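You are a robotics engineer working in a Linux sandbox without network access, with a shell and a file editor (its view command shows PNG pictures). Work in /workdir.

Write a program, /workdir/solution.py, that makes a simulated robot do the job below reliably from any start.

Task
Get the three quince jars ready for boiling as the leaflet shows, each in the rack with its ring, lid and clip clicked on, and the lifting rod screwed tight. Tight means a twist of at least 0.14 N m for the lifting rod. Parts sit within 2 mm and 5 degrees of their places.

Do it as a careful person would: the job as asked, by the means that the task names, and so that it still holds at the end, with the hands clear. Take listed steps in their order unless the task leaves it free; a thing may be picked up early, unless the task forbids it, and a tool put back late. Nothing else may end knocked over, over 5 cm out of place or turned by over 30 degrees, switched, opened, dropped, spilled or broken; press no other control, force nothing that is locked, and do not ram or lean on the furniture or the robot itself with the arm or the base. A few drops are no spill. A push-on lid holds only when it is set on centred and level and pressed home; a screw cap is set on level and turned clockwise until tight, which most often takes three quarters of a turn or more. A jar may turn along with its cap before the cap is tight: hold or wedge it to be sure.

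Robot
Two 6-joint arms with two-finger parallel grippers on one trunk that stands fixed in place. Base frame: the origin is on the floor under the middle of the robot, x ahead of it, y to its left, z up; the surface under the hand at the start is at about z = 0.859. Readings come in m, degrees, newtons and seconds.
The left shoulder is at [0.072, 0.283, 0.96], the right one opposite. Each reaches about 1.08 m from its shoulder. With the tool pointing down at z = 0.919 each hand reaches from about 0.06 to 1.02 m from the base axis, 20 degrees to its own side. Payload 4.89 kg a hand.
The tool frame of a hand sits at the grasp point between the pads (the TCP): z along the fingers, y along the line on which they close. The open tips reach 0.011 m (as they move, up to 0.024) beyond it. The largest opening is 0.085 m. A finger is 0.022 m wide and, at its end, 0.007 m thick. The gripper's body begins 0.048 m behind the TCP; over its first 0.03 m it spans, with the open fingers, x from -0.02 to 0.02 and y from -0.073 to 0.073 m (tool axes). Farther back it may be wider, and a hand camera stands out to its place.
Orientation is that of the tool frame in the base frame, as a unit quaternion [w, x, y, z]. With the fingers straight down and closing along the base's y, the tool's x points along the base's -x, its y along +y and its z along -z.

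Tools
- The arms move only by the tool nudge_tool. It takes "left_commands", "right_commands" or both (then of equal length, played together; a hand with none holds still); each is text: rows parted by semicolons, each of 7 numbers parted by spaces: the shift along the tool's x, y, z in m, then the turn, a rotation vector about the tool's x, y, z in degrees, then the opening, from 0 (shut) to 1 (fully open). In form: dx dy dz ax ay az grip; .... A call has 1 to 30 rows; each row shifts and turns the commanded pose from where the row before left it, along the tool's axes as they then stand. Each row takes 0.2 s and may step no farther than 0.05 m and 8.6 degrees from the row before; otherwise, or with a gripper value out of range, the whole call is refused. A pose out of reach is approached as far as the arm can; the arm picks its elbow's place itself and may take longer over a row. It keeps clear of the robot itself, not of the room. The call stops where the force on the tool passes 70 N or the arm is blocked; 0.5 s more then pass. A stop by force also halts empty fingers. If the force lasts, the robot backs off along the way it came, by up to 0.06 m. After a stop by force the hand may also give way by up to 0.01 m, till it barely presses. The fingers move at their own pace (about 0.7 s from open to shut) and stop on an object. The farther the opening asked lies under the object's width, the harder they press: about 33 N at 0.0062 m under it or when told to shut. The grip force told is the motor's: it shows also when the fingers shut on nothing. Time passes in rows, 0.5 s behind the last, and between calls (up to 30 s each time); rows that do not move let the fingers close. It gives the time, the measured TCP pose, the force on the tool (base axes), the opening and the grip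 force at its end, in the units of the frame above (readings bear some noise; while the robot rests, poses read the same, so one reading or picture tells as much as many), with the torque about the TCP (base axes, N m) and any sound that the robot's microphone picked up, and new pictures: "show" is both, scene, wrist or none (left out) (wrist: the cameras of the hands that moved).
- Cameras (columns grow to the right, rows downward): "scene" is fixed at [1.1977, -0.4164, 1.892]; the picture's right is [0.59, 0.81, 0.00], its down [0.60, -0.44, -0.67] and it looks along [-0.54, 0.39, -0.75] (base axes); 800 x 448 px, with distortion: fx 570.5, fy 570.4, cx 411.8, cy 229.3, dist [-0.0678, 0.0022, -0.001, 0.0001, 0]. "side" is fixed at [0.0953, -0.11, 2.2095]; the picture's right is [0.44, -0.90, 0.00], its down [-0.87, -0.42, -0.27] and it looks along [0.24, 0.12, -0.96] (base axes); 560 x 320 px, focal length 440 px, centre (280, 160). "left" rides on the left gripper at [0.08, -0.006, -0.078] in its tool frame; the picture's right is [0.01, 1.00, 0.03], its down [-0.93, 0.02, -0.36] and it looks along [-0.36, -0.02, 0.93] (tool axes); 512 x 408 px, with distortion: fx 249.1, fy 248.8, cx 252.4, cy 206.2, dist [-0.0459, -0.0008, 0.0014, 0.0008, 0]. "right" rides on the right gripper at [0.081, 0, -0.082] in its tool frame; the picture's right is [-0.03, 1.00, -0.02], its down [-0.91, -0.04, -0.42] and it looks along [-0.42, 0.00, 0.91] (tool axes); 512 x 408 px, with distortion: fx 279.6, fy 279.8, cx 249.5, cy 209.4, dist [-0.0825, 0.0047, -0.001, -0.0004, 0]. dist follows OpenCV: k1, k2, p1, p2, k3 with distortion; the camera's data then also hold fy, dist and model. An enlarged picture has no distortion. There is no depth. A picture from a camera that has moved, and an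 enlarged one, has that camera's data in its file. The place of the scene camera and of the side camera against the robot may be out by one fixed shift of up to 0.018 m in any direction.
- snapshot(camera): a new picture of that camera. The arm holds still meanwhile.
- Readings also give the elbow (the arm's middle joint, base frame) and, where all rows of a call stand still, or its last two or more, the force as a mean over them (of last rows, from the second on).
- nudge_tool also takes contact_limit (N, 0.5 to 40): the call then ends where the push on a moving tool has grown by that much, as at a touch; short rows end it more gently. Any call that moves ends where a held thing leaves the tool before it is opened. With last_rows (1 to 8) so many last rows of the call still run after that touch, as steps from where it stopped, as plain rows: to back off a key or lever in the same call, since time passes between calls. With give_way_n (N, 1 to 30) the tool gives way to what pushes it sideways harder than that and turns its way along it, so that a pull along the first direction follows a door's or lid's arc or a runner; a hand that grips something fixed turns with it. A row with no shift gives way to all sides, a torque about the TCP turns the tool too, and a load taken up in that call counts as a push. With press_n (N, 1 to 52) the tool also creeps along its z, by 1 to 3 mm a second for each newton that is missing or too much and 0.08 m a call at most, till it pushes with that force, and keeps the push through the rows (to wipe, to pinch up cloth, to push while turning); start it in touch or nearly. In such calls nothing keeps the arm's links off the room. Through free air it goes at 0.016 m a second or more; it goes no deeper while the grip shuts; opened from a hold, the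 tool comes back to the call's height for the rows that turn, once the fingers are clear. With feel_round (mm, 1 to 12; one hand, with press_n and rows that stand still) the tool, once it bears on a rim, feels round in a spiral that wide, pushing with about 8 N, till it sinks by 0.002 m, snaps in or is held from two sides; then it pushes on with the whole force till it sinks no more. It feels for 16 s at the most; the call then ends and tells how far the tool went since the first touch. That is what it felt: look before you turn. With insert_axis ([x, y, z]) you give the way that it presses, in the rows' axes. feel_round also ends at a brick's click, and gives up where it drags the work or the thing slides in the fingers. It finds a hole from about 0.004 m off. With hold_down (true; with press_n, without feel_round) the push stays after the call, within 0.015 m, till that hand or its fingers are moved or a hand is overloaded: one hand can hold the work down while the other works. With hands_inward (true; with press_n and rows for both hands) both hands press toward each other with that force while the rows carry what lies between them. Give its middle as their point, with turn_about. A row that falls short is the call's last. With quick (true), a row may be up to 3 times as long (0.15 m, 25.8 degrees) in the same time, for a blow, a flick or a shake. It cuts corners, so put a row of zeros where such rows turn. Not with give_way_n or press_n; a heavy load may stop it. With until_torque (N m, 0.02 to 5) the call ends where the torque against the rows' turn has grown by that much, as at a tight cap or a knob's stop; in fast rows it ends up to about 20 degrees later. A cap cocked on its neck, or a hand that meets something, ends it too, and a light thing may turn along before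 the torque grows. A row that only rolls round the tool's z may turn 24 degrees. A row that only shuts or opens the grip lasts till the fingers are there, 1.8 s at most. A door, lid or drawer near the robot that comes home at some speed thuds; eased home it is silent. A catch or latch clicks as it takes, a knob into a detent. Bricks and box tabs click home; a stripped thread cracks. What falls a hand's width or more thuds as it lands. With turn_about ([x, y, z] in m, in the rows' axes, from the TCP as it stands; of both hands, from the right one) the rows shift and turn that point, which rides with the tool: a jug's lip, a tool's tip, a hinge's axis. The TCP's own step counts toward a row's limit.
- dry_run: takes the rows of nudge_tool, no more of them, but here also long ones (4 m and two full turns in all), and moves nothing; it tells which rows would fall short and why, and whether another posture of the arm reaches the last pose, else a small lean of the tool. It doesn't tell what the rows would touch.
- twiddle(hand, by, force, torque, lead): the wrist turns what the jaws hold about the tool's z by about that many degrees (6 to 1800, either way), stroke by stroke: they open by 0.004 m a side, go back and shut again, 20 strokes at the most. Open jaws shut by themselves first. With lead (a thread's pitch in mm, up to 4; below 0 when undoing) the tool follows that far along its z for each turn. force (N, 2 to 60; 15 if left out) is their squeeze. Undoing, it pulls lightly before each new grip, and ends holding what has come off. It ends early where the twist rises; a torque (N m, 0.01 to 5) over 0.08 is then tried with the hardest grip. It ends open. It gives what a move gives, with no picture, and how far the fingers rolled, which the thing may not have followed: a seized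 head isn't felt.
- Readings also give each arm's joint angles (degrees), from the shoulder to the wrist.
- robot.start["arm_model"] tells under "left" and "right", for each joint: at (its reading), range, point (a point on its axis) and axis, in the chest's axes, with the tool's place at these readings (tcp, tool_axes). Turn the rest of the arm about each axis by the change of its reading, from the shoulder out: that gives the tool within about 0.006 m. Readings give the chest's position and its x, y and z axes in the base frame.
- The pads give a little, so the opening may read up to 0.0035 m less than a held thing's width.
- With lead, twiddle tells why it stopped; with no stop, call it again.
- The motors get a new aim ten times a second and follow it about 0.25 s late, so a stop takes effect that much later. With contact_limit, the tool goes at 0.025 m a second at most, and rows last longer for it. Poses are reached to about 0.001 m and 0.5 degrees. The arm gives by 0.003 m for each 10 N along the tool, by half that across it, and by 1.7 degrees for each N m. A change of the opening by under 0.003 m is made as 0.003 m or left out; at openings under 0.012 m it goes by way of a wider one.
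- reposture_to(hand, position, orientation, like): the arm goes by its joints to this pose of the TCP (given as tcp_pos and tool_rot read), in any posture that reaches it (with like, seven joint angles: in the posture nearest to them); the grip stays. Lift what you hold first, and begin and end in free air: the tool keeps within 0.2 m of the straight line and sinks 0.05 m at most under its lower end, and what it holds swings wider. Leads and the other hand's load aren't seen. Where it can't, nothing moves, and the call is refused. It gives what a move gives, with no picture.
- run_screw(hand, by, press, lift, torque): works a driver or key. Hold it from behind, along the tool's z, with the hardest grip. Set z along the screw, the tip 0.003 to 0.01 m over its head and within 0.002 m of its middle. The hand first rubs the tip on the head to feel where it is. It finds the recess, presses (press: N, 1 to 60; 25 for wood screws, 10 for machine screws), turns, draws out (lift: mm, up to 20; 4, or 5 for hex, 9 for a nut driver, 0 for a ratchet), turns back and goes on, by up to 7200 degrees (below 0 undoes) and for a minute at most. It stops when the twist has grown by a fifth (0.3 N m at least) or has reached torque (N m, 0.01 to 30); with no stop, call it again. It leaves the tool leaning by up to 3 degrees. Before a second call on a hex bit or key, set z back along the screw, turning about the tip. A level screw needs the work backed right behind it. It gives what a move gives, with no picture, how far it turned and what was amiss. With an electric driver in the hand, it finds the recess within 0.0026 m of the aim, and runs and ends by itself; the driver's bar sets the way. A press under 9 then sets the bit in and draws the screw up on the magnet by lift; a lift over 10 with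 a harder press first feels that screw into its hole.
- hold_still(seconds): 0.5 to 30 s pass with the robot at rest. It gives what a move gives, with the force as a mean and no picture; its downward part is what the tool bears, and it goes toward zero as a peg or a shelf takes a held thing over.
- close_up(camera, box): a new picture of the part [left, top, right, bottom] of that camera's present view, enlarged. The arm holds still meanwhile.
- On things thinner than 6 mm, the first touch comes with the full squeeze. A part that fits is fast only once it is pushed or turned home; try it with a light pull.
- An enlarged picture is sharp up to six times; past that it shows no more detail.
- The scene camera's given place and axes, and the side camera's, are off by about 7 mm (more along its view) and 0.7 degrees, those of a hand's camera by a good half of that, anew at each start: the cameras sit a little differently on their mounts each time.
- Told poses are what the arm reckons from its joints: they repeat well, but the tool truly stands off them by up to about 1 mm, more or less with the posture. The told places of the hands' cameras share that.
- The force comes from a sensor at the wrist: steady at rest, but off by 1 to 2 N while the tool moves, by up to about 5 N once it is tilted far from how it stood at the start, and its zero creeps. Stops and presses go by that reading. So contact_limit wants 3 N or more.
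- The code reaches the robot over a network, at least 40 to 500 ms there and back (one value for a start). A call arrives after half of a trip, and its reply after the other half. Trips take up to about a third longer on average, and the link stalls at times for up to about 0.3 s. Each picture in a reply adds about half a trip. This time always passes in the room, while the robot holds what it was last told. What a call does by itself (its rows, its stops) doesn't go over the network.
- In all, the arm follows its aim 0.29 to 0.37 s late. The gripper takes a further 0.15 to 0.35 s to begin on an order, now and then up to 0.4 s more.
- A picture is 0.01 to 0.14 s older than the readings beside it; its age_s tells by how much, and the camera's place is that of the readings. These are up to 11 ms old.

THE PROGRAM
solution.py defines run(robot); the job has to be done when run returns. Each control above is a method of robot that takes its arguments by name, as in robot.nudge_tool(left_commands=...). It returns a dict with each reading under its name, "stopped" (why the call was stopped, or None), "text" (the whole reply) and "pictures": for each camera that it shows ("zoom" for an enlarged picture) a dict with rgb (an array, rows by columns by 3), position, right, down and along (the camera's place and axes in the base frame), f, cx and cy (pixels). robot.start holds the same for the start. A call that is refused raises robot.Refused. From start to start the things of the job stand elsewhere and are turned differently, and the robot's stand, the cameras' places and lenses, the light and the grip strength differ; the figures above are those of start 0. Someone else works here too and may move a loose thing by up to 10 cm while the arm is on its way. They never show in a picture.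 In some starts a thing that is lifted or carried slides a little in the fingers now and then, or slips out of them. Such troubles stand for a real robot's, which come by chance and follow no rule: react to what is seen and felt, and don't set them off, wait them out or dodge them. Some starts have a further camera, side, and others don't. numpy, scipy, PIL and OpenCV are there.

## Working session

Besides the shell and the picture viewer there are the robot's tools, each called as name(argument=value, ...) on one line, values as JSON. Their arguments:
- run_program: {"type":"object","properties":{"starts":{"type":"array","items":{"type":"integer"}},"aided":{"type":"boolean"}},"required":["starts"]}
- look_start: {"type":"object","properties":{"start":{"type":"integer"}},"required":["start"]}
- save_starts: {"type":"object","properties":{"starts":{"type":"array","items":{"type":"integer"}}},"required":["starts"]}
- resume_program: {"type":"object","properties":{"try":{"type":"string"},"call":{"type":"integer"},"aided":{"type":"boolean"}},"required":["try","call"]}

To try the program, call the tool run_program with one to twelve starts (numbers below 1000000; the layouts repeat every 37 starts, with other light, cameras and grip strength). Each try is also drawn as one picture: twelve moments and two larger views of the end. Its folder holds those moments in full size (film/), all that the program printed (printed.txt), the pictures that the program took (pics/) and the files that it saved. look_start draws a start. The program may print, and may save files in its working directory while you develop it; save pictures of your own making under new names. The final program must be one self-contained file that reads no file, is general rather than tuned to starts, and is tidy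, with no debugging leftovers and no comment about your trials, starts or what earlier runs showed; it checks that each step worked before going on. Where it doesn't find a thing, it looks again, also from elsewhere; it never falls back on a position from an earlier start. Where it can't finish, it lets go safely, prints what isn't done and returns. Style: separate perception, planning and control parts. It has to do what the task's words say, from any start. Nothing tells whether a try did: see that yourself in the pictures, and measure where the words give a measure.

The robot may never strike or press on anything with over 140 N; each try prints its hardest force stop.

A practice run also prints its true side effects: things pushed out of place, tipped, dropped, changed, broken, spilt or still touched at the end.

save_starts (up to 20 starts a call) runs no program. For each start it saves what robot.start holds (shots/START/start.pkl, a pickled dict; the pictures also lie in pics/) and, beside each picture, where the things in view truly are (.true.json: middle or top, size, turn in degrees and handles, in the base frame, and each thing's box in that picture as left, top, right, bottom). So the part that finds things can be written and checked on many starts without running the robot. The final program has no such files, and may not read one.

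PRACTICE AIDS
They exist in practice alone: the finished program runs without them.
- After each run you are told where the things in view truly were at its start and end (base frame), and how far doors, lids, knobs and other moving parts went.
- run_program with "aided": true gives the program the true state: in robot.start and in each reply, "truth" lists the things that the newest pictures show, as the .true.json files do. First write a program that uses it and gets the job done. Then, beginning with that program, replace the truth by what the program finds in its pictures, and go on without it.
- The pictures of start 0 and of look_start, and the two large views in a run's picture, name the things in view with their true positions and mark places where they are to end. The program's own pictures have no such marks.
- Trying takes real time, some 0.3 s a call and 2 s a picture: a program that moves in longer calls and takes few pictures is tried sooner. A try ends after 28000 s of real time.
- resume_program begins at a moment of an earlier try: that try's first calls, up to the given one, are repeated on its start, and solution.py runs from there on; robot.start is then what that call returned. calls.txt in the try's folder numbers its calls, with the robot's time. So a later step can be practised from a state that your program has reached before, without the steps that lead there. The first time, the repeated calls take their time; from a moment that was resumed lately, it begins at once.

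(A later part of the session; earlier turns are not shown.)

View /workdir/runs/041_start97/film.png

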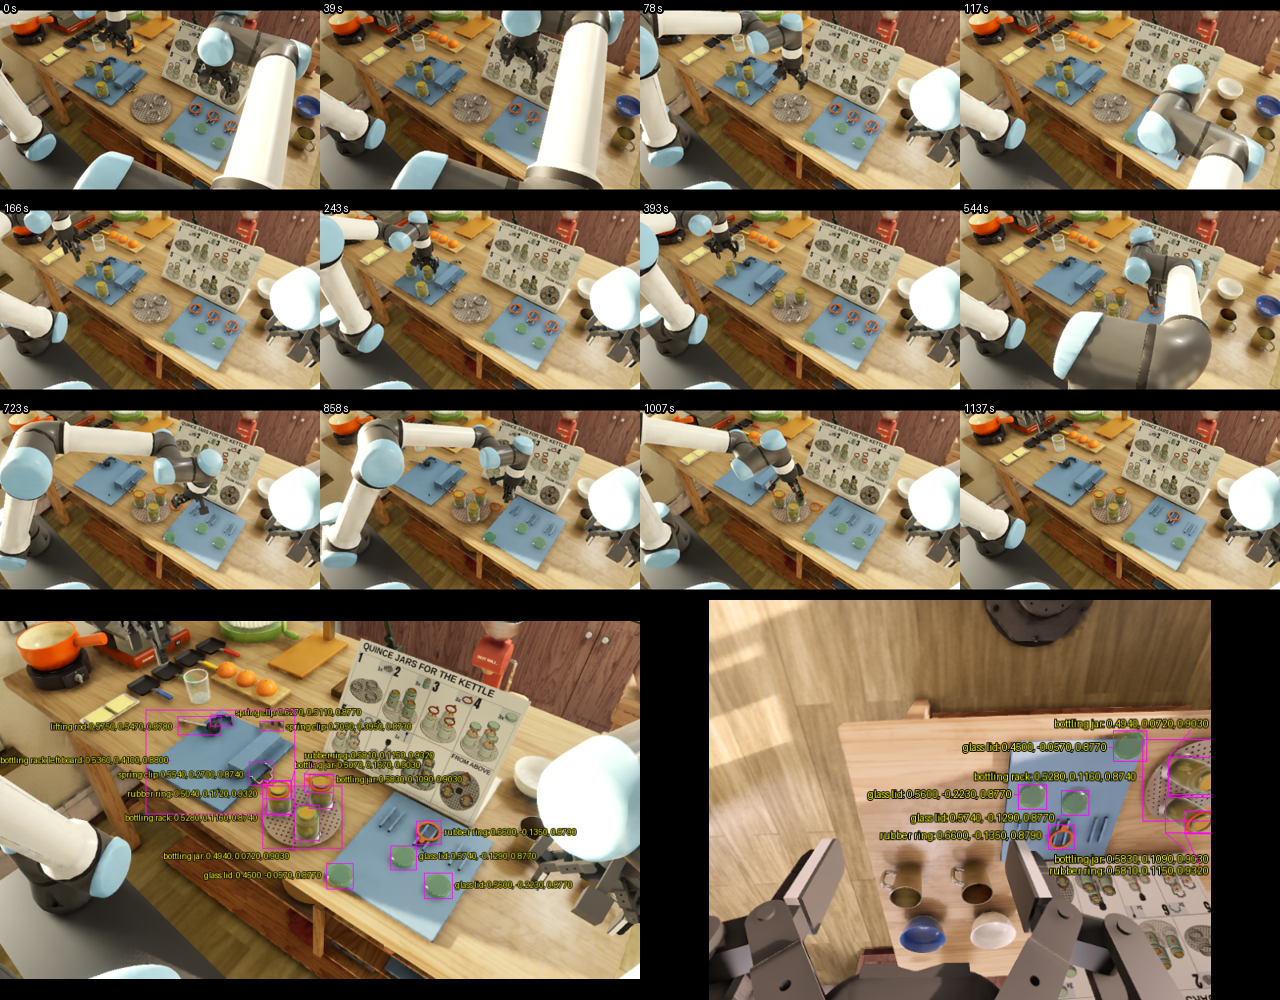

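```bash
cd /workdir; sed -n '522,535p;549,562p;603,616p;791,812p' runs/041_start97/log.txt | cut -c1-260; cat dev/v.py
```

```text
== seen ring score 0.78 [0.61, 0.74, 0.65, 0.77, 0.77] col 1.00 at [0.61, 0.034, 0.865] tilt 7 yaw -124 ERR [-0.0, 0.2, 0.2] true tilt 172 yaw -34
-- block [0.0] [0.276]
== grip cost 0.0 placing True w 11 open 15 lean 7 roll -58 room 2.2
#413 [1081s] t=686.4 nudge_tool {'right_commands': 16} p=[0.6487, 0.0004, 0.9997] F=[-0.5, -0.2, 0.5] M=[-0.03, -0.07, -0.01] w=0.0153 ff=0.2
#414 [1085s] t=690.3 nudge_tool {'right_commands': 4, 'contact_limit': 4} p=[0.6432, 0.0088, 0.9233] F=[-0.3, 0.2, 0.8] M=[-0.05, -0.04, 0.03] w=0.0153 ff=0.1
#415 [1086s] t=None close_up {'camera': 'right', 'box': [133, 84, 309, 223]}
== confirm [0.4, 0.4, 0.0]
#416 [1087s] t=692.4 nudge_tool {'right_commands': 3, 'contact_limit': 4} p=[0.6412, 0.0125, 0.8959] F=[0.2, 0.0, 0.8] M=[-0.03, 0.02, 0.06] w=0.0153 ff=0.0
#417 [1090s] t=695.3 nudge_tool {'right_commands': 17, 'contact_limit': 3} p=[0.6403, 0.0134, 0.8849] F=[-0.1, 0.1, 1.6] M=[-0.06, -0.04, 0.03] w=0.0153 ff=0.2 STOP: stopped in row 11 (right hand): the force on the tool changed by as much as was asked; the com
#418 [1093s] t=696.7 nudge_tool {'right_commands': 1} p=[0.6404, 0.0131, 0.8853] F=[-0.6, -0.1, 2.3] M=[-0.02, -0.07, 0.01] w=0.0 ff=20.3
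#419 [1096s] t=698.0 nudge_tool {'right_commands': 1} p=[0.6402, 0.0133, 0.8848] F=[-0.4, 0.4, 1.3] M=[-0.05, 0.01, 0.03] w=0.0159 ff=0.1
#420 [1097s] t=699.6 nudge_tool {'right_commands': 4} p=[0.6437, 0.009, 0.9249] F=[-0.6, 0.3, -0.3] M=[-0.03, -0.09, -0.01] w=0.0159 ff=0.0
!! SETBACK the ring was missed
#421 [1099s] t=701.6 nudge_tool {'right_commands': 6} p=[0.6504, -0.0002, 1.0111] F=[-0.4, 0.1, -0.2] M=[-0.04, -0.04, 0.0] w=0.0159 ff=0.0
== seen ring score 0.80 [0.68, 0.74, 0.65, 0.82, 0.79] col 1.00 at [0.609, 0.033, 0.866] tilt 7 yaw -124 ERR [-0.6, -0.1, 0.8] true tilt 172 yaw -34
-- block [0.0] [0.277]
== grip cost 0.0 placing True w 11 open 15 lean 7 roll -9 room 2.3
#433 [1141s] t=732.4 nudge_tool {'left_commands': 20} p=[0.6485, 0.0, 0.9988] F=[0.9, 0.0, 0.1] M=[-0.01, 0.16, 0.01] w=0.0153 ff=0.1
#434 [1144s] t=736.2 nudge_tool {'left_commands': 4, 'contact_limit': 4} p=[0.6429, 0.0077, 0.9235] F=[0.8, 0.5, 0.4] M=[-0.07, 0.1, 0.03] w=0.0153 ff=0.0
#435 [1145s] t=None close_up {'camera': 'left', 'box': [174, 83, 337, 213]}
== confirm [0.1, 0.1, 0.0]
#436 [1146s] t=738.3 nudge_tool {'left_commands': 3, 'contact_limit': 4} p=[0.6403, 0.0107, 0.8963] F=[0.3, 0.1, -0.2] M=[-0.02, 0.05, 0.03] w=0.0153 ff=0.0
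#437 [1149s] t=741.1 nudge_tool {'left_commands': 17, 'contact_limit': 3} p=[0.6394, 0.0117, 0.8859] F=[-0.3, 0.7, 1.1] M=[-0.13, -0.02, 0.02] w=0.0153 ff=0.3 STOP: stopped in row 10 (left hand): the force on the tool changed by as much as was asked; the comma
#438 [1152s] t=742.7 nudge_tool {'left_commands': 1} p=[0.6392, 0.0114, 0.8866] F=[0.2, 0.1, 2.5] M=[0.05, 0.09, -0.03] w=0.0 ff=21.0
#439 [1155s] t=744.1 nudge_tool {'left_commands': 1} p=[0.6391, 0.0117, 0.8857] F=[0.5, 0.6, 1.2] M=[-0.1, 0.14, 0.02] w=0.0159 ff=0.1
#440 [1157s] t=745.9 nudge_tool {'left_commands': 5} p=[0.6427, 0.0076, 0.9253] F=[0.8, 0.4, -0.8] M=[-0.06, 0.14, 0.01] w=0.0159 ff=0.0
!! SETBACK the ring was missed
#441 [1158s] t=747.9 nudge_tool {'left_commands': 6} p=[0.6493, 0.0001, 1.0107] F=[0.5, 1.1, -0.7] M=[-0.13, 0.09, -0.02] w=0.0159 ff=0.0
== grip cost 0.0 placing True w 11 open 15 lean 7 roll -10 room -0.7
#471 [1231s] t=812.1 nudge_tool {'left_commands': 20} p=[0.6457, -0.0027, 0.9987] F=[0.5, 0.3, -0.1] M=[-0.05, 0.07, 0.0] w=0.0147 ff=0.0
#472 [1234s] t=815.9 nudge_tool {'left_commands': 4, 'contact_limit': 4} p=[0.6396, 0.0044, 0.9239] F=[1.2, 0.9, 0.6] M=[-0.14, 0.17, 0.04] w=0.0147 ff=0.0
#473 [1235s] t=None close_up {'camera': 'left', 'box': [176, 85, 338, 213]}
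== confirm [-0.1, 0.2, 0.0]
#474 [1237s] t=818.0 nudge_tool {'left_commands': 3, 'contact_limit': 4} p=[0.6376, 0.0072, 0.8959] F=[0.6, 0.7, 1.0] M=[-0.1, 0.09, 0.03] w=0.0147 ff=0.0
#475 [1237s] t=819.0 nudge_tool {'left_commands': 1} p=[0.6376, 0.0072, 0.896] F=[0.6, 0.7, 0.9] M=[-0.1, 0.1, 0.03] w=0.0147 ff=0.1
#476 [1238s] t=820.0 nudge_tool {'left_commands': 1} p=[0.6381, 0.0076, 0.8959] F=[0.4, 1.0, 0.3] M=[-0.16, 0.08, 0.04] w=0.0147 ff=0.1
#477 [1241s] t=821.8 nudge_tool {'left_commands': 17, 'contact_limit': 3} p=[0.6376, 0.009, 0.8881] F=[1.2, 1.8, 0.1] M=[-0.16, 0.19, 0.04] w=0.0147 ff=0.0 STOP: stopped in row 5 (left hand): the force on the tool changed by as much as was asked; the commanded
#478 [1243s] t=823.1 nudge_tool {'left_commands': 1} p=[0.6376, 0.0089, 0.8881] F=[1.5, 1.1, 0.0] M=[-0.17, 0.25, 0.05] w=0.0 ff=24.6
#479 [1246s] t=824.7 nudge_tool {'left_commands': 1} p=[0.6376, 0.009, 0.8881] F=[1.4, 1.2, 0.1] M=[-0.13, 0.24, 0.04] w=0.0147 ff=0.0
#480 [1248s] t=826.5 nudge_tool {'left_commands': 5} p=[0.6408, 0.0047, 0.9282] F=[0.4, 1.2, -0.8] M=[-0.18, 0.09, -0.01] w=0.0147 ff=0.0
!! SETBACK the ring was missed
#481 [1249s] t=828.5 nudge_tool {'left_commands': 6} p=[0.6476, -0.0037, 1.0105] F=[0.9, 0.9, 0.0] M=[-0.13, 0.16, 0.02] w=0.0147 ff=0.1
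== grip cost 2.0 placing False w 6 open 16 lean 7 roll -12 room 16.3
#610 [1560s] t=1096.0 nudge_tool {'left_commands': 20} p=[0.6273, 0.0391, 0.9982] F=[0.2, 0.5, -0.1] M=[-0.1, 0.05, 0.01] w=0.0165 ff=0.1
#611 [1562s] t=1099.6 nudge_tool {'left_commands': 4, 'contact_limit': 4} p=[0.6214, 0.0463, 0.9288] F=[-0.1, 0.8, -0.3] M=[-0.08, 0.0, 0.03] w=0.0165 ff=0.1
#612 [1563s] t=None close_up {'camera': 'left', 'box': [157, 151, 296, 261]}
== confirm [-0.1, 0.0, 0.0]
#613 [1565s] t=1101.7 nudge_tool {'left_commands': 3, 'contact_limit': 4} p=[0.62, 0.0496, 0.9008] F=[1.7, 0.2, 0.1] M=[-0.03, 0.25, 0.04] w=0.0165 ff=0.1
#614 [1566s] t=1102.7 nudge_tool {'left_commands': 1} p=[0.6192, 0.0487, 0.901] F=[0.8, -0.2, 0.2] M=[0.03, 0.14, 0.01] w=0.0165 ff=0.1
#615 [1567s] t=1103.8 nudge_tool {'left_commands': 1} p=[0.6194, 0.0489, 0.9011] F=[1.0, 0.6, 0.2] M=[-0.08, 0.16, 0.03] w=0.0165 ff=0.1
#616 [1567s] t=1104.8 nudge_tool {'left_commands': 1} p=[0.6186, 0.0498, 0.9012] F=[1.1, 0.5, -0.1] M=[-0.07, 0.17, 0.04] w=0.0165 ff=0.1
#617 [1571s] t=1109.5 nudge_tool {'left_commands': 17, 'contact_limit': 3} p=[0.6176, 0.0511, 0.8857] F=[0.1, 0.4, 0.8] M=[-0.09, 0.01, 0.03] w=0.0165 ff=0.1 STOP: stopped in row 17 (left hand): the force on the tool changed by as much as was asked; the comman
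#618 [1574s] t=1111.0 nudge_tool {'left_commands': 1} p=[0.6176, 0.0511, 0.8857] F=[-0.2, 0.6, 0.5] M=[-0.09, -0.03, 0.03] w=0.0084 ff=30.5
#619 [1578s] t=1113.3 nudge_tool {'left_commands': 8} p=[0.6179, 0.0506, 1.0112] F=[2.1, 0.0, -1.1] M=[-0.01, 0.32, 0.0] w=0.0084 ff=30.6
#620 [1588s] t=1118.3 nudge_tool {'left_commands': 21} p=[0.6671, -0.157, 1.0083] F=[0.7, 0.3, 0.2] M=[-0.05, 0.12, 0.01] w=0.0081 ff=30.9
#621 [1598s] t=1123.6 nudge_tool {'left_commands': 5, 'contact_limit': 4} p=[0.6679, -0.1576, 0.9031] F=[1.0, 0.6, 1.6] M=[-0.09, 0.17, 0.0] w=0.0081 ff=30.8 STOP: stopped in row 3 (left hand): the force on the tool changed by as much as was asked; the command
#622 [1602s] t=1125.0 nudge_tool {'left_commands': 1} p=[0.6679, -0.1576, 0.9031] F=[1.4, 0.8, 0.6] M=[-0.14, 0.2, 0.0] w=0.018 ff=0.1
#623 [1604s] t=1127.2 nudge_tool {'left_commands': 7} p=[0.6657, -0.1594, 1.0096] F=[0.3, 0.6, -1.0] M=[-0.08, 0.06, -0.02] w=0.018 ff=0.0
!! SETBACK the ring has to be taken another way
!! SETBACK too many tries have failed
#624 [1609s] t=1135.0 nudge_tool {'left_commands': 30} p=[0.4518, 0.3543, 1.1928] F=[0.5, 0.0, 0.2] M=[-0.01, 0.08, 0.02] w=0.0852 ff=0.1
#625 [1610s] t=1136.8 nudge_tool {'left_commands': 5} p=[0.4233, 0.4226, 1.2179] F=[1.0, 0.6, -0.7] M=[-0.1, 0.14, -0.01] w=0.0852 ff=0.1
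import sys; sys.path.insert(0,'/workdir/dev')
from util import *
# v.py run kinds from to [scale] [cols]: views with fitted outline
run,kinds,a,b=sys.argv[1],sys.argv[2].split(','),int(sys.argv[3]),int(sys.argv[4]); ims=[]
for r in recs(run,*kinds):
    if a<=r['n']<=b:
        for v in views_of(r):
            im=v.rgb.copy()
            if 'part' in r:
                for q in v.project(seen_outline(part_of(r).shape,r['T'],v)[0]): cv2.circle(im,(int(round(q[0])),int(round(q[1]))),1,(255,0,255),-1)
            im=np.ascontiguousarray(im[::-1,::-1]); cv2.putText(im,f"{r['kind']} {v.n}",(4,22),0,.7,(255,255,0),2); ims.append(im)
show(ims,int(sys.argv[6]) if len(sys.argv)>6 else 4,float(sys.argv[5]) if len(sys.argv)>5 else .6); print(len(ims))
```

```bash
cd /workdir; cat dev/src/i_plan.py
```

```text
class Setback(Exception):
    """A step could not be planned or did not work. It may be tried again."""


class NoWay(Setback):
    """A hand can't get where it was to go."""


@dataclass
class Load:
    """A part in a hand. T is its pose in the tool frame, and `source` the pose that it lay in."""

    part: Part
    grip: Grip
    T: np.ndarray
    width: float
    source: np.ndarray
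    setbacks: int = 0


def crowding(room):
    """The cost of leaving no more room than this."""
    return 6 * np.exp(-room / (3 * MM)) + np.exp(-room / (15 * MM))


class Planner:
    """Chooses poses and ways. A hand that travels is over everything but the `tall` points."""

    TRAVEL_HEIGHT = 0.125
    MARGIN = 0.025

    def __init__(self):
        self.table = NOMINAL_TABLE
        self.tall = np.empty((0, 3))

    def note_tall(self, points):
        """Keeps the points that reach up to travelling height, but for stray ones."""
        points = points[points[:, 2] > self.table + self.TRAVEL_HEIGHT - 0.01]
        points = points[np.unique(np.round(points / 0.008), axis=0, return_index=True)[1]]
        self.tall = points[cKDTree(points).query_ball_point(points, 0.03, return_length=True) >= 7]

    def forget_tall(self, points):
        self.tall = self.tall[cKDTree(points).query(self.tall)[0] > 0.03]

    def headroom(self, hand, T):
        return apply(T, box_cloud(hand.boxes))[:, 2].min() - self.table - self.TRAVEL_HEIGHT

    def raised(self, hand, T, way=EZ):
        """The pose, moved that way as far as is needed to be at travelling height."""
        return shifted(T, way / way[2] * max(-self.headroom(hand, T), 0))

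    def room(self, hand, T):
        """How far a hand and its arm are from tall things and from the other arm."""
        other = hand.other
        arms = norm(hand.arm.spine(T)[:, None] - other.arm.spine(other.aim)).min() - Arm.THICKNESS
        points = np.vstack([self.tall, apply(other.aim, box_cloud(other.boxes))])
        return min(clearance(T, hand.boxes, points), arms)

    def free(self, hand, T):
        return hand.arm.reaches(T) and self.room(hand, T) > self.MARGIN

    def route(self, hand, goal):
        """Poses that lead up, across and to the goal, by a detour where there is need."""
        def leg(a, b):
            way = [self.raised(hand, T) for T in hand.arm.between(a, b)]
            return way if all(self.room(hand, T) > wanted for T in way) else None

        start, end = (self.raised(hand, T) for T in (hand.aim, goal))
        offsets = sorted(itertools.product((0, -0.06, -0.14), (0, 0.1 * hand.side, -0.06 * hand.side),
                                           (0, 0.06, 0.2)), key=norm)
        for margin in (self.MARGIN, self.MARGIN / 2):
            wanted = min(margin, self.room(hand, start), self.room(hand, end)) - 5 * MM
            if way := leg(start, end):
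                return [start, *way, goal]
            outs, ins = ([T for T in (shifted(stop, offset) for offset in offsets)
                          if hand.arm.reaches(T) and leg(stop, T)] for stop in (start, end))
            for (_, a), (_, b) in sorted(itertools.product(enumerate(outs), enumerate(ins)),
                                         key=lambda pair: pair[0][0] + pair[1][0]):
                if way := leg(a, b):
                    return [start, a, *way, end, goal]
        raise NoWay(f"the {hand.name} hand has no free way")

    def vantage(self, hand, poses, point):
        """The poses, swung together about the point and lifted till all are free, or none."""
        hinge = np.cross(EZ, hand.arm.base - point)
        changes = itertools.product(range(0, 31, 5), np.arange(0, 0.19, 0.03))
        for lean, lift in sorted(changes, key=lambda change: change[0] / 200 + change[1]):
            moved = [self.raised(hand, shifted(turned(T, rot(hinge, lean), point), EZ * lift)) for T in poses]
            if all(self.free(hand, T) for T in moved):
                return moved
        return []

    def side_view(self, hand, point, headings, slant, nearest, obstacles):
        """A list of at most one pose that looks down at the point at a slant, from the first of
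        the headings that has a clear line of sight, else from the first that is in reach."""
        lean = slant - angle_between(hand.mount[:3, 2], EZ)

        def blocked(towards):
            along = (obstacles - point) @ rot(EZ, towards) @ rot(EY, slant)
            return ((along[:, 2] > 0.02) & (norm(along[:, :2]) < 0.015)).sum() > 3

        headings = sorted(headings, key=blocked)
        for steeper, farther, towards in itertools.product((0, 15), (0, 0.04, 0.09), headings):
            R = rot(EZ, towards + 180) @ rot(EY, steeper - lean) @ DOWN
            T = hand.viewpoint(point, R, nearest + farther)
            T = self.raised(hand, T, -(T @ hand.mount)[:3, 2])
            if self.free(hand, T):
                return [T]
        return []

    def grip(self, hand, part, T, obstacles, felt, later_cost):
        """The best way to pick the part up from there, as (grip, tool pose, opening).
        Each entry of `felt` lists points, at one of which a finger has met something.
        `later_cost` tells how awkward a grip will be for fitting the part."""
        options = []
        for grip in part.grips:
            goal = T @ grip.T
            lean = angle_between(goal[:3, 2], -EZ)
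            if lean < 5:
                goal = turned(goal, rot(np.cross(EZ, goal[:3, 2]), lean),
                              apply(goal, EZ * tip_reach(grip.width)))
            if lean < 52 and hand.arm.reaches(goal) and hand.arm.reaches(backed(goal, 0.11)):
                cost = grip.cost + lean / 30 + abs(hand.arm.roll(goal)) / 300
                options += [(cost + rank / 2, grip, goal, grip.width + 2 * gap)
                            for rank, gap in enumerate(grip.gaps)]
        least, best = crowding(-4 * MM) + 10 * len(felt), None
        for cost, grip, goal, opening in sorted(options, key=lambda option: option[0]):
            if cost >= least:
                break
            boxes = np.vstack([gripper_boxes(grip.width)[:2], gripper_boxes(opening)])
            lifted = shifted(goal, EZ * 4 * MM)
            cost += crowding(min(clearance(lifted, boxes, obstacles, 0.02),
                                 clearance(goal, boxes, self.tall) - 0.012,
                                 apply(lifted, box_cloud(boxes))[:, 2].min() - self.table))
            cost += 10 * sum((distances(boxes, apply(inverse(goal), tips)) < MM).mean() for tips in felt)
            if cost < least:
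                cost += later_cost(grip)
            if cost < least:
                least, best = cost, (grip, goal, opening)
        if best is None:
            raise Setback(f"there is no room to grip the {part.name}")
        return best

    @staticmethod
    def takeovers(load, placing):
        """The grips that are left free for the other hand, as (cost, grip, its pose in the
        holding hand's frame) and the best first."""
        fingers = box_cloud(np.vstack([gripper_boxes(load.width + gap) for gap in (0, 0.016)]))
        options = []
        for grip in load.part.grips:
            X = load.T @ grip.T
            if grip.placing == placing and angle_between(X[:3, 2], EZ) > 50:
                room = clearance(X, gripper_boxes(grip.width + 2 * grip.gaps[0]), fingers)
                if room > 2 * MM:
                    options.append((grip.cost + crowding(room), grip, X))
        return sorted(options, key=lambda option: option[0])[:12]

    def handover(self, giver, placing, rack):
        """How the other hand takes the load over, with the hands in a V over the giver's side of
        the table. Returns the giver's pose and the other hand's grip."""
        load, taker = giver.load, giver.other
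        takeovers = self.takeovers(load, placing)
        layouts = itertools.product((0, -20, 20, -40, 40), (0, -0.06, 0.06, -0.12, -0.18),
                                    (0, -0.06, -0.12, -0.2), (0, 0.1, 0.2))
        options = [(cost + abs(swing) / 60 + 8 * norm(offset), grip, X, swing, offset)
                   for swing, *offset in layouts for cost, grip, X in takeovers]
        for _, grip, X, swing, (x, y, z) in sorted(options, key=lambda option: option[0]):
            R = axes(-EZ, x=direction(swing - 90 * giver.side)) @ axes(EZ + X[:3, 2], x=EZ - X[:3, 2]).T
            T = pose(R, rack.centre + [x, giver.side * (0.2 + y), 0])
            T = shifted(T, EZ * (z + 0.01 - min(self.headroom(giver, T), self.headroom(taker, T @ X))))
            if all(hand.arm.reaches(P) and abs(hand.arm.roll(P)) < 150
                   and clearance(P, hand.boxes, self.tall) > self.MARGIN
                   for hand, goal in ((giver, T), (taker, T @ X)) for P in (goal, backed(goal, 0.08))):
                return T, grip
        raise Setback(f"there is no way to hand the {load.part.name} over")

    def placing(self, hand, load, seat, obstacles):
        """The turn that this hand would give the load on its seat, as (cost, turn or None).
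        Where there is room and reach, it is that of the leaflet."""
        grip = load.grip if load.grip.placing else load.part.grips[0]
        tool = inverse(load.T) if load.grip.placing else grip.T
        boxes = gripper_boxes(grip.width + 2 * grip.gaps[0])
        rise = self.table + self.TRAVEL_HEIGHT - apply(seat, load.part.shape.cloud)[:, 2].min()
        yaws = range(0, 360, 5 if load.part.shape.round else 1)
        least, best = np.inf, None
        for cost, yaw in sorted((1.3 * abs(wrap(yaw, load.part.period)), yaw) for yaw in yaws):
            if cost >= least:
                break
            turn = pose(rot(EZ, yaw))
            goal = seat @ turn @ tool
            roll, above = abs(hand.arm.roll(goal)), shifted(goal, EZ * rise)
            if roll < 172 and hand.arm.reaches(goal) and hand.arm.reaches(above, 0.996):
                room = min(clearance(goal, boxes, obstacles), clearance(goal, boxes, self.tall) - 0.012)
                cost += crowding(room) + roll / 200 + (0 if hand.arm.reaches(above) else 6)
                if room > 2 * MM and cost < least:
                    least, best = cost, turn
        return least, best
```

```bash
cd /workdir; cat dev/src/b_shapes.py
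```

```text
# ======================================================================================
# Shapes: the gripper, and the parts at full scale (a set's scale is measured on its rack)
# ======================================================================================

NOMINAL_TABLE = 0.859
FULL_OPENING = 0.085
BOARD_HEIGHT = 12 * MM
PLATE_HEIGHT = 8 * MM
COLLAR_HEIGHT = 15 * MM
HOLE_PITCH = 12 * MM
RACK_HOLES = np.array([(i, j, 0) for i in range(-7, 8) for j in range(-7, 8)
                       if 1 < i * i + j * j <= 50]) * HOLE_PITCH
SEATS = direction(np.array([90.0, 210.0, 330.0])) * 55.8 * MM


def tip_reach(width):
    """How far the finger tips lie beyond the TCP at this opening."""
    return np.sqrt(0.05749 ** 2 - (width / 2 - 0.0055) ** 2) - 0.0333


def gripper_boxes(width):
    """Boxes (low and high corner) that cover the hand; the last two are camera and wrist."""
    gap, tip = width / 2 / MM, tip_reach(width) / MM
    finger = [(11, gap, gap + 7.5, tip), (11, gap, gap + 13, tip - 4),
              (14, gap, gap + 22, tip - 30), (20, gap - 8, gap + 32, tip - 40),
              (20, gap - 20, max(gap + 32, 48), tip - 55)]
    boxes = [[(-x, a, -300), (x, b, z)] for x, inner, outer, z in finger
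             for a, b in ((inner, outer), (-outer, -inner))]
    boxes += [[(a, -y, -300), (b, y, z)] for a, b, y, z in
              [(-20, 20, 66, -50), (-57, 38, 43, -78), (0, 104, 20, -78), (-60, 60, 60, -190)]]
    return np.array(boxes) * MM


def box_cloud(boxes):
    """Points spread over the boxes, the closer together the nearer the finger tips."""
    shares = np.array(list(itertools.product((0, 0.5, 1), (0, 0.5, 1), 1 - np.linspace(0, 1, 7) ** 2)))
    return (boxes[:, None, 0] + shares * (boxes[:, None, 1] - boxes[:, None, 0])).reshape(-1, 3)


def distances(boxes, points):
    """The signed distance of each point from the nearest of the boxes."""
    out = np.maximum(boxes[:, None, 0] - points, points - boxes[:, None, 1])
    return (norm(np.maximum(out, 0)) + np.minimum(out.max(-1), 0)).min(0)


def clearance(T, boxes, points, ample=0.04):
    """The signed distance between the points and the boxes at pose T, up to an ample one."""
    points = apply(inverse(T), points)
    near = (points > boxes[:, 0].min(0) - ample) & (points < boxes[:, 1].max(0) + ample)
    return distances(boxes, points[near.all(1)]).min(initial=ample)


def walk(corners, spacing):
    """Evenly spaced points along a chain of straight pieces, and its direction at them."""
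    pieces = np.diff(corners, axis=0)
    ends = np.cumsum(norm(pieces))
    count = max(int(ends[-1] / spacing), 1)
    along = (np.arange(count) + 0.5) * ends[-1] / count
    piece = np.searchsorted(ends, along)
    return corners[piece + 1] - unit(pieces[piece]) * (ends[piece] - along)[:, None], unit(pieces[piece])


class Turned:
    """A solid of revolution about z. `profile` is its outer line and `rims` are the circles that
    show on it, both as (radius, z); `inner_rims` show through its glass."""

    round = True

    def __init__(self, scale, profile, rims, inner_rims=()):
        self.profile = np.array(profile) * MM * scale
        self.flank, self.slope = walk(self.profile, 2.5 * MM)
        circles = [circle(r * MM * scale, z * MM * scale, int(1.6 * r) + 6)
                   for r, z in (*rims, *inner_rims)]
        self.points = np.vstack(circles)
        self.clear = np.arange(len(self.points)) >= sum(map(len, circles[:len(rims)]))
        self.cloud = np.vstack([circle(r, z, int(1.5 * r / MM) + 4) for r, z in (*self.profile, *self.flank)])
        self.middle = EZ * self.profile[-1, 1] / 2

    def outline(self, eye):
        """The points and directions of the edges that show from there."""
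        (r, z), (dr, dz) = self.flank.T, self.slope.T
        cosine = (r + dr / np.maximum(dz, 1e-6) * (eye[2] - z)) / max(norm(eye[:2]), 1e-6)
        shows = np.abs(cosine) < 0.97
        spread = np.degrees(np.arccos(cosine[shows]))
        outward = direction(heading(eye) + np.r_[spread, -spread])
        r, z, dr, dz = (np.tile(v[shows], 2)[:, None] for v in (r, z, dr, dz))
        points = np.vstack([self.points, outward * r + EZ * z])
        tangents = np.vstack([unit(np.cross(EZ, self.points)), outward * dr + EZ * dz])
        way = points + unit(eye - points) * np.geomspace(2 * MM, 0.14, 20)[:, None, None]
        wall = np.interp(way[..., 2], self.profile[:, 1], self.profile[:, 0], 0, 0)
        shows = (norm(way[..., :2]) > wall - 0.4 * MM).all(0)
        shows[:len(self.clear)] |= self.clear
        return points[shows], tangents[shows]


class Extruded:
    """A flat figure drawn out between two heights, then turned by R. Its `loops` run with the
    material on their left. Unless it is `shiny`, only its silhouette shows."""

    round = False

    def __init__(self, scale, loops, heights, R=np.eye(3), shiny=False):
        loops = [np.c_[loop, np.zeros(len(loop))] * MM * scale for loop in loops]
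        self.heights, self.R, self.shiny = np.array(heights) * MM * scale, R, shiny
        self.starts = np.vstack(loops)
        self.sides = np.vstack([np.roll(loop, -1, 0) - loop for loop in loops])
        before = np.vstack([loop - np.roll(loop, 1, 0) for loop in loops])
        sharp = (unit(before) * unit(self.sides)).sum(1) < 0.8
        line, along = (np.vstack(v) for v in
                       zip(*(walk(np.vstack([loop, loop[0]]), 2.5 * MM) for loop in loops)))
        groups = [(line + EZ * z, along, np.cross(along, EZ)) for z in self.heights]
        outward = unit(np.cross(unit(before) + unit(self.sides), EZ))[sharp]
        for z in np.arange(self.heights[0] + 3.5 * MM, self.heights[1] - MM, 4.5 * MM):
            groups.append((self.starts[sharp] + EZ * z, 0 * outward + EZ, outward))
        self.points, self.tangents, self.outward = (np.vstack(v) for v in zip(*groups))
        self.cloud = self.points @ R.T
        self.middle = (self.cloud.min(0) + self.cloud.max(0)) / 2

    def outline(self, eye):
        """The points and directions of the edges that show from there."""
        def cross(a, b):
            return a[..., 0] * b[..., 1] - a[..., 1] * b[..., 0]

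        sight = (eye @ self.R - self.points)[:, None]
        offset = self.starts - (self.points + self.outward * 0.02 * MM)[:, None]
        slant = cross(sight, self.sides) + 1e-15
        way, share = cross(offset, self.sides) / slant, cross(offset, sight) / slant
        z = self.points[:, 2:] + way * sight[..., 2]
        shows = ~((way > 0) & (share >= 0) & (share <= 1)
                  & (z > self.heights[0]) & (z < self.heights[1])).any(1)
        if not self.shiny:
            near_face = (self.points[:, 2] - self.heights.mean()) * sight[:, 0, 2] > 0
            shows &= ~near_face | ((self.outward * sight[:, 0]).sum(1) < 0)
        return self.cloud[shows], self.tangents[shows] @ self.R.T


@dataclass
class Grip:
    """A way to hold a part. T is the TCP in the part's frame, and `gaps` are the rooms that may
    be left between each pad and the part on the way in, the best first."""

    T: np.ndarray
    width: float
    cost: float
    placing: bool
    gaps: np.ndarray


@dataclass(eq=False)
class Part:
    """A kind of part. It lies about as one of `rests`. Its `swatch` points differ from their
    surroundings by one unit of `tint`, which weighs logarithmic red, green and blue. Fitted,
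    its origin is `seat` over the rack's plate, and from `entry` higher it is clear to move.
    It looks the same again after a turn by `period`. Other things agree with its outline by
    `likeness` at most. `tab` are points on its tab, if it has one."""

    name: str
    shape: object
    rests: list
    grips: list
    seat: float
    entry: float
    swatch: np.ndarray = None
    tint: tuple = None
    period: float = 1.0
    likeness: float = 0.45
    tab: np.ndarray = None

    @property
    def radius(self):
        return norm(self.shape.cloud - self.shape.middle).max()

    def middle(self, T):
        return apply(T, self.shape.middle)


def grips(scale, centre, closing, approach, width, depth, cost=0.0, placing=False, gaps=(8, 5, 2.5)):
    """The two grips that close on the centre with the finger tips `depth` beyond it (in mm)."""
    width *= MM * scale
    place = (centre + approach * depth) * MM * scale - approach * tip_reach(width)
    return [Grip(pose(axes(approach, y=side * closing), place), width, cost, placing,
                 np.array(gaps) * MM) for side in (1, -1)]


def round_grips(scale, z, lean, width, depth, cost=0.0, placing=False):
    """Grips all round a turned part, coming in at `lean` from its top."""
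    return [grip for closing in direction(np.arange(0, 360 if lean else 180, 15))
            for grip in grips(scale, EZ * z, closing, rot(closing, lean) @ -EZ, width, depth, cost,
                              placing)]


def spun(turns, step, span=360):
    return [rot(EZ, yaw) @ R for R in turns for yaw in range(0, span, step)]


def jar(scale):
    shape = Turned(scale, [(25, 0), (27, 2), (27, 50), (24.5, 54.5), (27, 58), (27, 63.5), (21, 63.6),
                           (21, 71.5), (20, 73)], [(27, 63.5), (26.3, 1)], [(18, 69)])
    holds = (round_grips(scale, 50, 0, 54, 8, placing=True)
             + round_grips(scale, 50, 20, 54, 8, 1, placing=True)
             + round_grips(scale, 14, 150, 54, 8, 1))
    for lean in (70, 90, 110):
        holds += round_grips(scale, 20, lean, 54, 9, 1)
    return Part("jar", shape, [np.eye(3)] + spun([rot(EY, 15)], 45) + spun([rot(EY, 90)], 10), holds,
                0.0, 17 * MM, np.vstack([circle(0.024, 0.061, 12), circle(0.019, 0.07, 12)]) * scale,
                (-5, 10, -5))


def ring(scale):
    rim = direction(np.linspace(12, 348, 37))[:, :2] * 27
    tab = [(36.5, -4.9), (38.5, -3), (38.5, 3), (36.5, 4.9)]
    shape = Extruded(scale, [np.vstack([rim, tab]), circle(21.3, n=36)[::-1, :2]], (0, 3), rot(EZ, 90))
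    holds = [grips(scale, EY * (29 + 11 / scale), direction(turn + twist), -EZ, 11, 0,
                   cost + abs(twist) / 4, placing=True, gaps=(2.2 + abs(twist) / 8,))[0]
             for turn, cost in ((180, 0), (0, 8)) for twist in (0, -4, 4, -8, 8)]
    for outward in direction(np.arange(135, 406, 15)):
        holds += grips(scale, outward * 23, outward, -EZ, 6.5, 0, 2, gaps=(5, 3))
    return Part("ring", shape, spun([np.eye(3)] + spun([rot(EY, 22)], 60), 15), holds,
                63.6 * MM * scale, 11 * MM, circle(0.024, 0.003, 24) * scale, (2.5, -2.5, 0), 360,
                tab=np.array([(x, y, 3) for x in (-2.5, 0, 2.5) for y in (30, 32.5, 35)]) * MM * scale)


def lid(scale):
    shape = Turned(scale, [(27, 0), (27, 12.4), (25.5, 14)], [(27, 0)], [(26.8, 12.5), (21.7, 8.2)])
    holds = [grip for lean, depth, cost in ((0, 4, 0), (0, 1, 0.8), (14, 2, 1))
             for grip in round_grips(scale, 7, lean, 54, depth, cost, placing=True)]
    return Part("lid", shape, [np.eye(3)] + spun([rot(EY, 18)], 45), holds, 66.6 * MM * scale, 8 * MM,
                np.vstack([circle(r, 0.01, 12) for r in (0.01, 0.017)]), (-4, 8, -4))


def clip(scale):
    half = np.array([(31, -28.5), (26.5, -25.2), (29.2, -21.8), (29.2, -2.5), (27, 0), (15, 0),
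                     (11, 11.2)])
    line = np.vstack([half, half[::-1] * [-1, 1]])
    outward = unit(np.diff(line, axis=0))[:, ::-1] * [1, -1]
    mitre = np.vstack([outward[0], outward]) + np.vstack([outward, outward[-1]])
    mitre /= (mitre ** 2).sum(1, keepdims=True)
    shape = Extruded(scale, [np.vstack([line + mitre, (line - mitre)[::-1]])], (-6, 6), rot(EX, 90), True)
    holds = [grip for lean in (0, -14, 14, -28, 28)
             for grip in grips(scale, EZ * 11, EY, rot(EY, lean) @ -EZ, 12, 8 - abs(lean) / 9,
                               abs(lean) / 14, placing=True, gaps=(7, 4))]
    for side, depth in itertools.product((EY, -EY), (4.5, 2, -0.5)):
        shallow = (4.5 - depth) / 4
        for lean in (-20, 0, 20):
            holds += grips(scale, EZ * -11, EX, rot(EX, lean) @ side, 62.6, depth,
                           1 + shallow + abs(lean) / 40)
        for x, z, lean in itertools.product((-28.6, 28.6), (-19, -15, -24), (0, -30, 30)):
            holds += grips(scale, EX * x + EZ * z, EX, rot(EX, lean) @ side, 3.2, depth,
                           2.5 + shallow + abs(z + 19) / 5 + abs(lean) / 30, gaps=(7, 4.6))
    for lean in (-148, -130, 130, 148):
        holds += grips(scale, EZ * -24, EX, rot(EX, lean) @ -EZ, 62.6, 8, 2)
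    on_side = rot(EX, 90)
    rests = (spun([on_side] + [rot(direction(a), 18) @ on_side for a in range(0, 360, 90)], 10)
             + spun([np.eye(3), rot(EX, 180)], 10, 180)
             + spun([rot(EX, 50), rot(EX, 140), rot(EY, 25), rot(EY, 150)], 15))
    return Part("clip", shape, rests, holds, 81.2 * MM * scale, 31 * MM, period=180, likeness=0.52)


def rod(scale):
    shape = Turned(scale, [(7.5, 0), (7.5, 14), (5, 19), (5, 112), (10.6, 112.1), (9.3, 120.5),
                           (14, 121), (16, 124), (16, 140.5), (14.6, 143.3), (11, 145)],
                   [(7.5, 0), (5, 112), (12.5, 144.5)])
    holds = round_grips(scale, 133, 0, 32, 8, placing=True)
    for z, lean, depth in itertools.product((34, 50, 66, 82, 96), (70, 90, 110), (7, 4, 2)):
        holds += round_grips(scale, z, lean, 10, depth, 1 + abs(z - 70) / 40 + (7 - depth) / 5)
    return Part("rod", shape, [np.eye(3)] + spun([rot(EY, t) for t in (74, 80, 86, 92, 98)], 4), holds,
                11.5 * MM * scale, 13 * MM, circle(0.008, 0.133, 12) * scale, (-1, -1, -1), likeness=0.4)


def block(scale):
    """The plain block on one of the boards, which is only in the way. Its swatch is its top."""
    shape = Extruded(scale, [np.array([(-80, -24), (80, -24), (80, 24), (-80, 24)])], (0, 30), shiny=True)
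    top = np.mgrid[-80:81:4, -24:25:4, 30:31].reshape(3, -1).T * MM * scale
    return Part("block", shape, spun([np.eye(3)], 3, 180), [], 0.0, 0.0, top, likeness=0.3)
```

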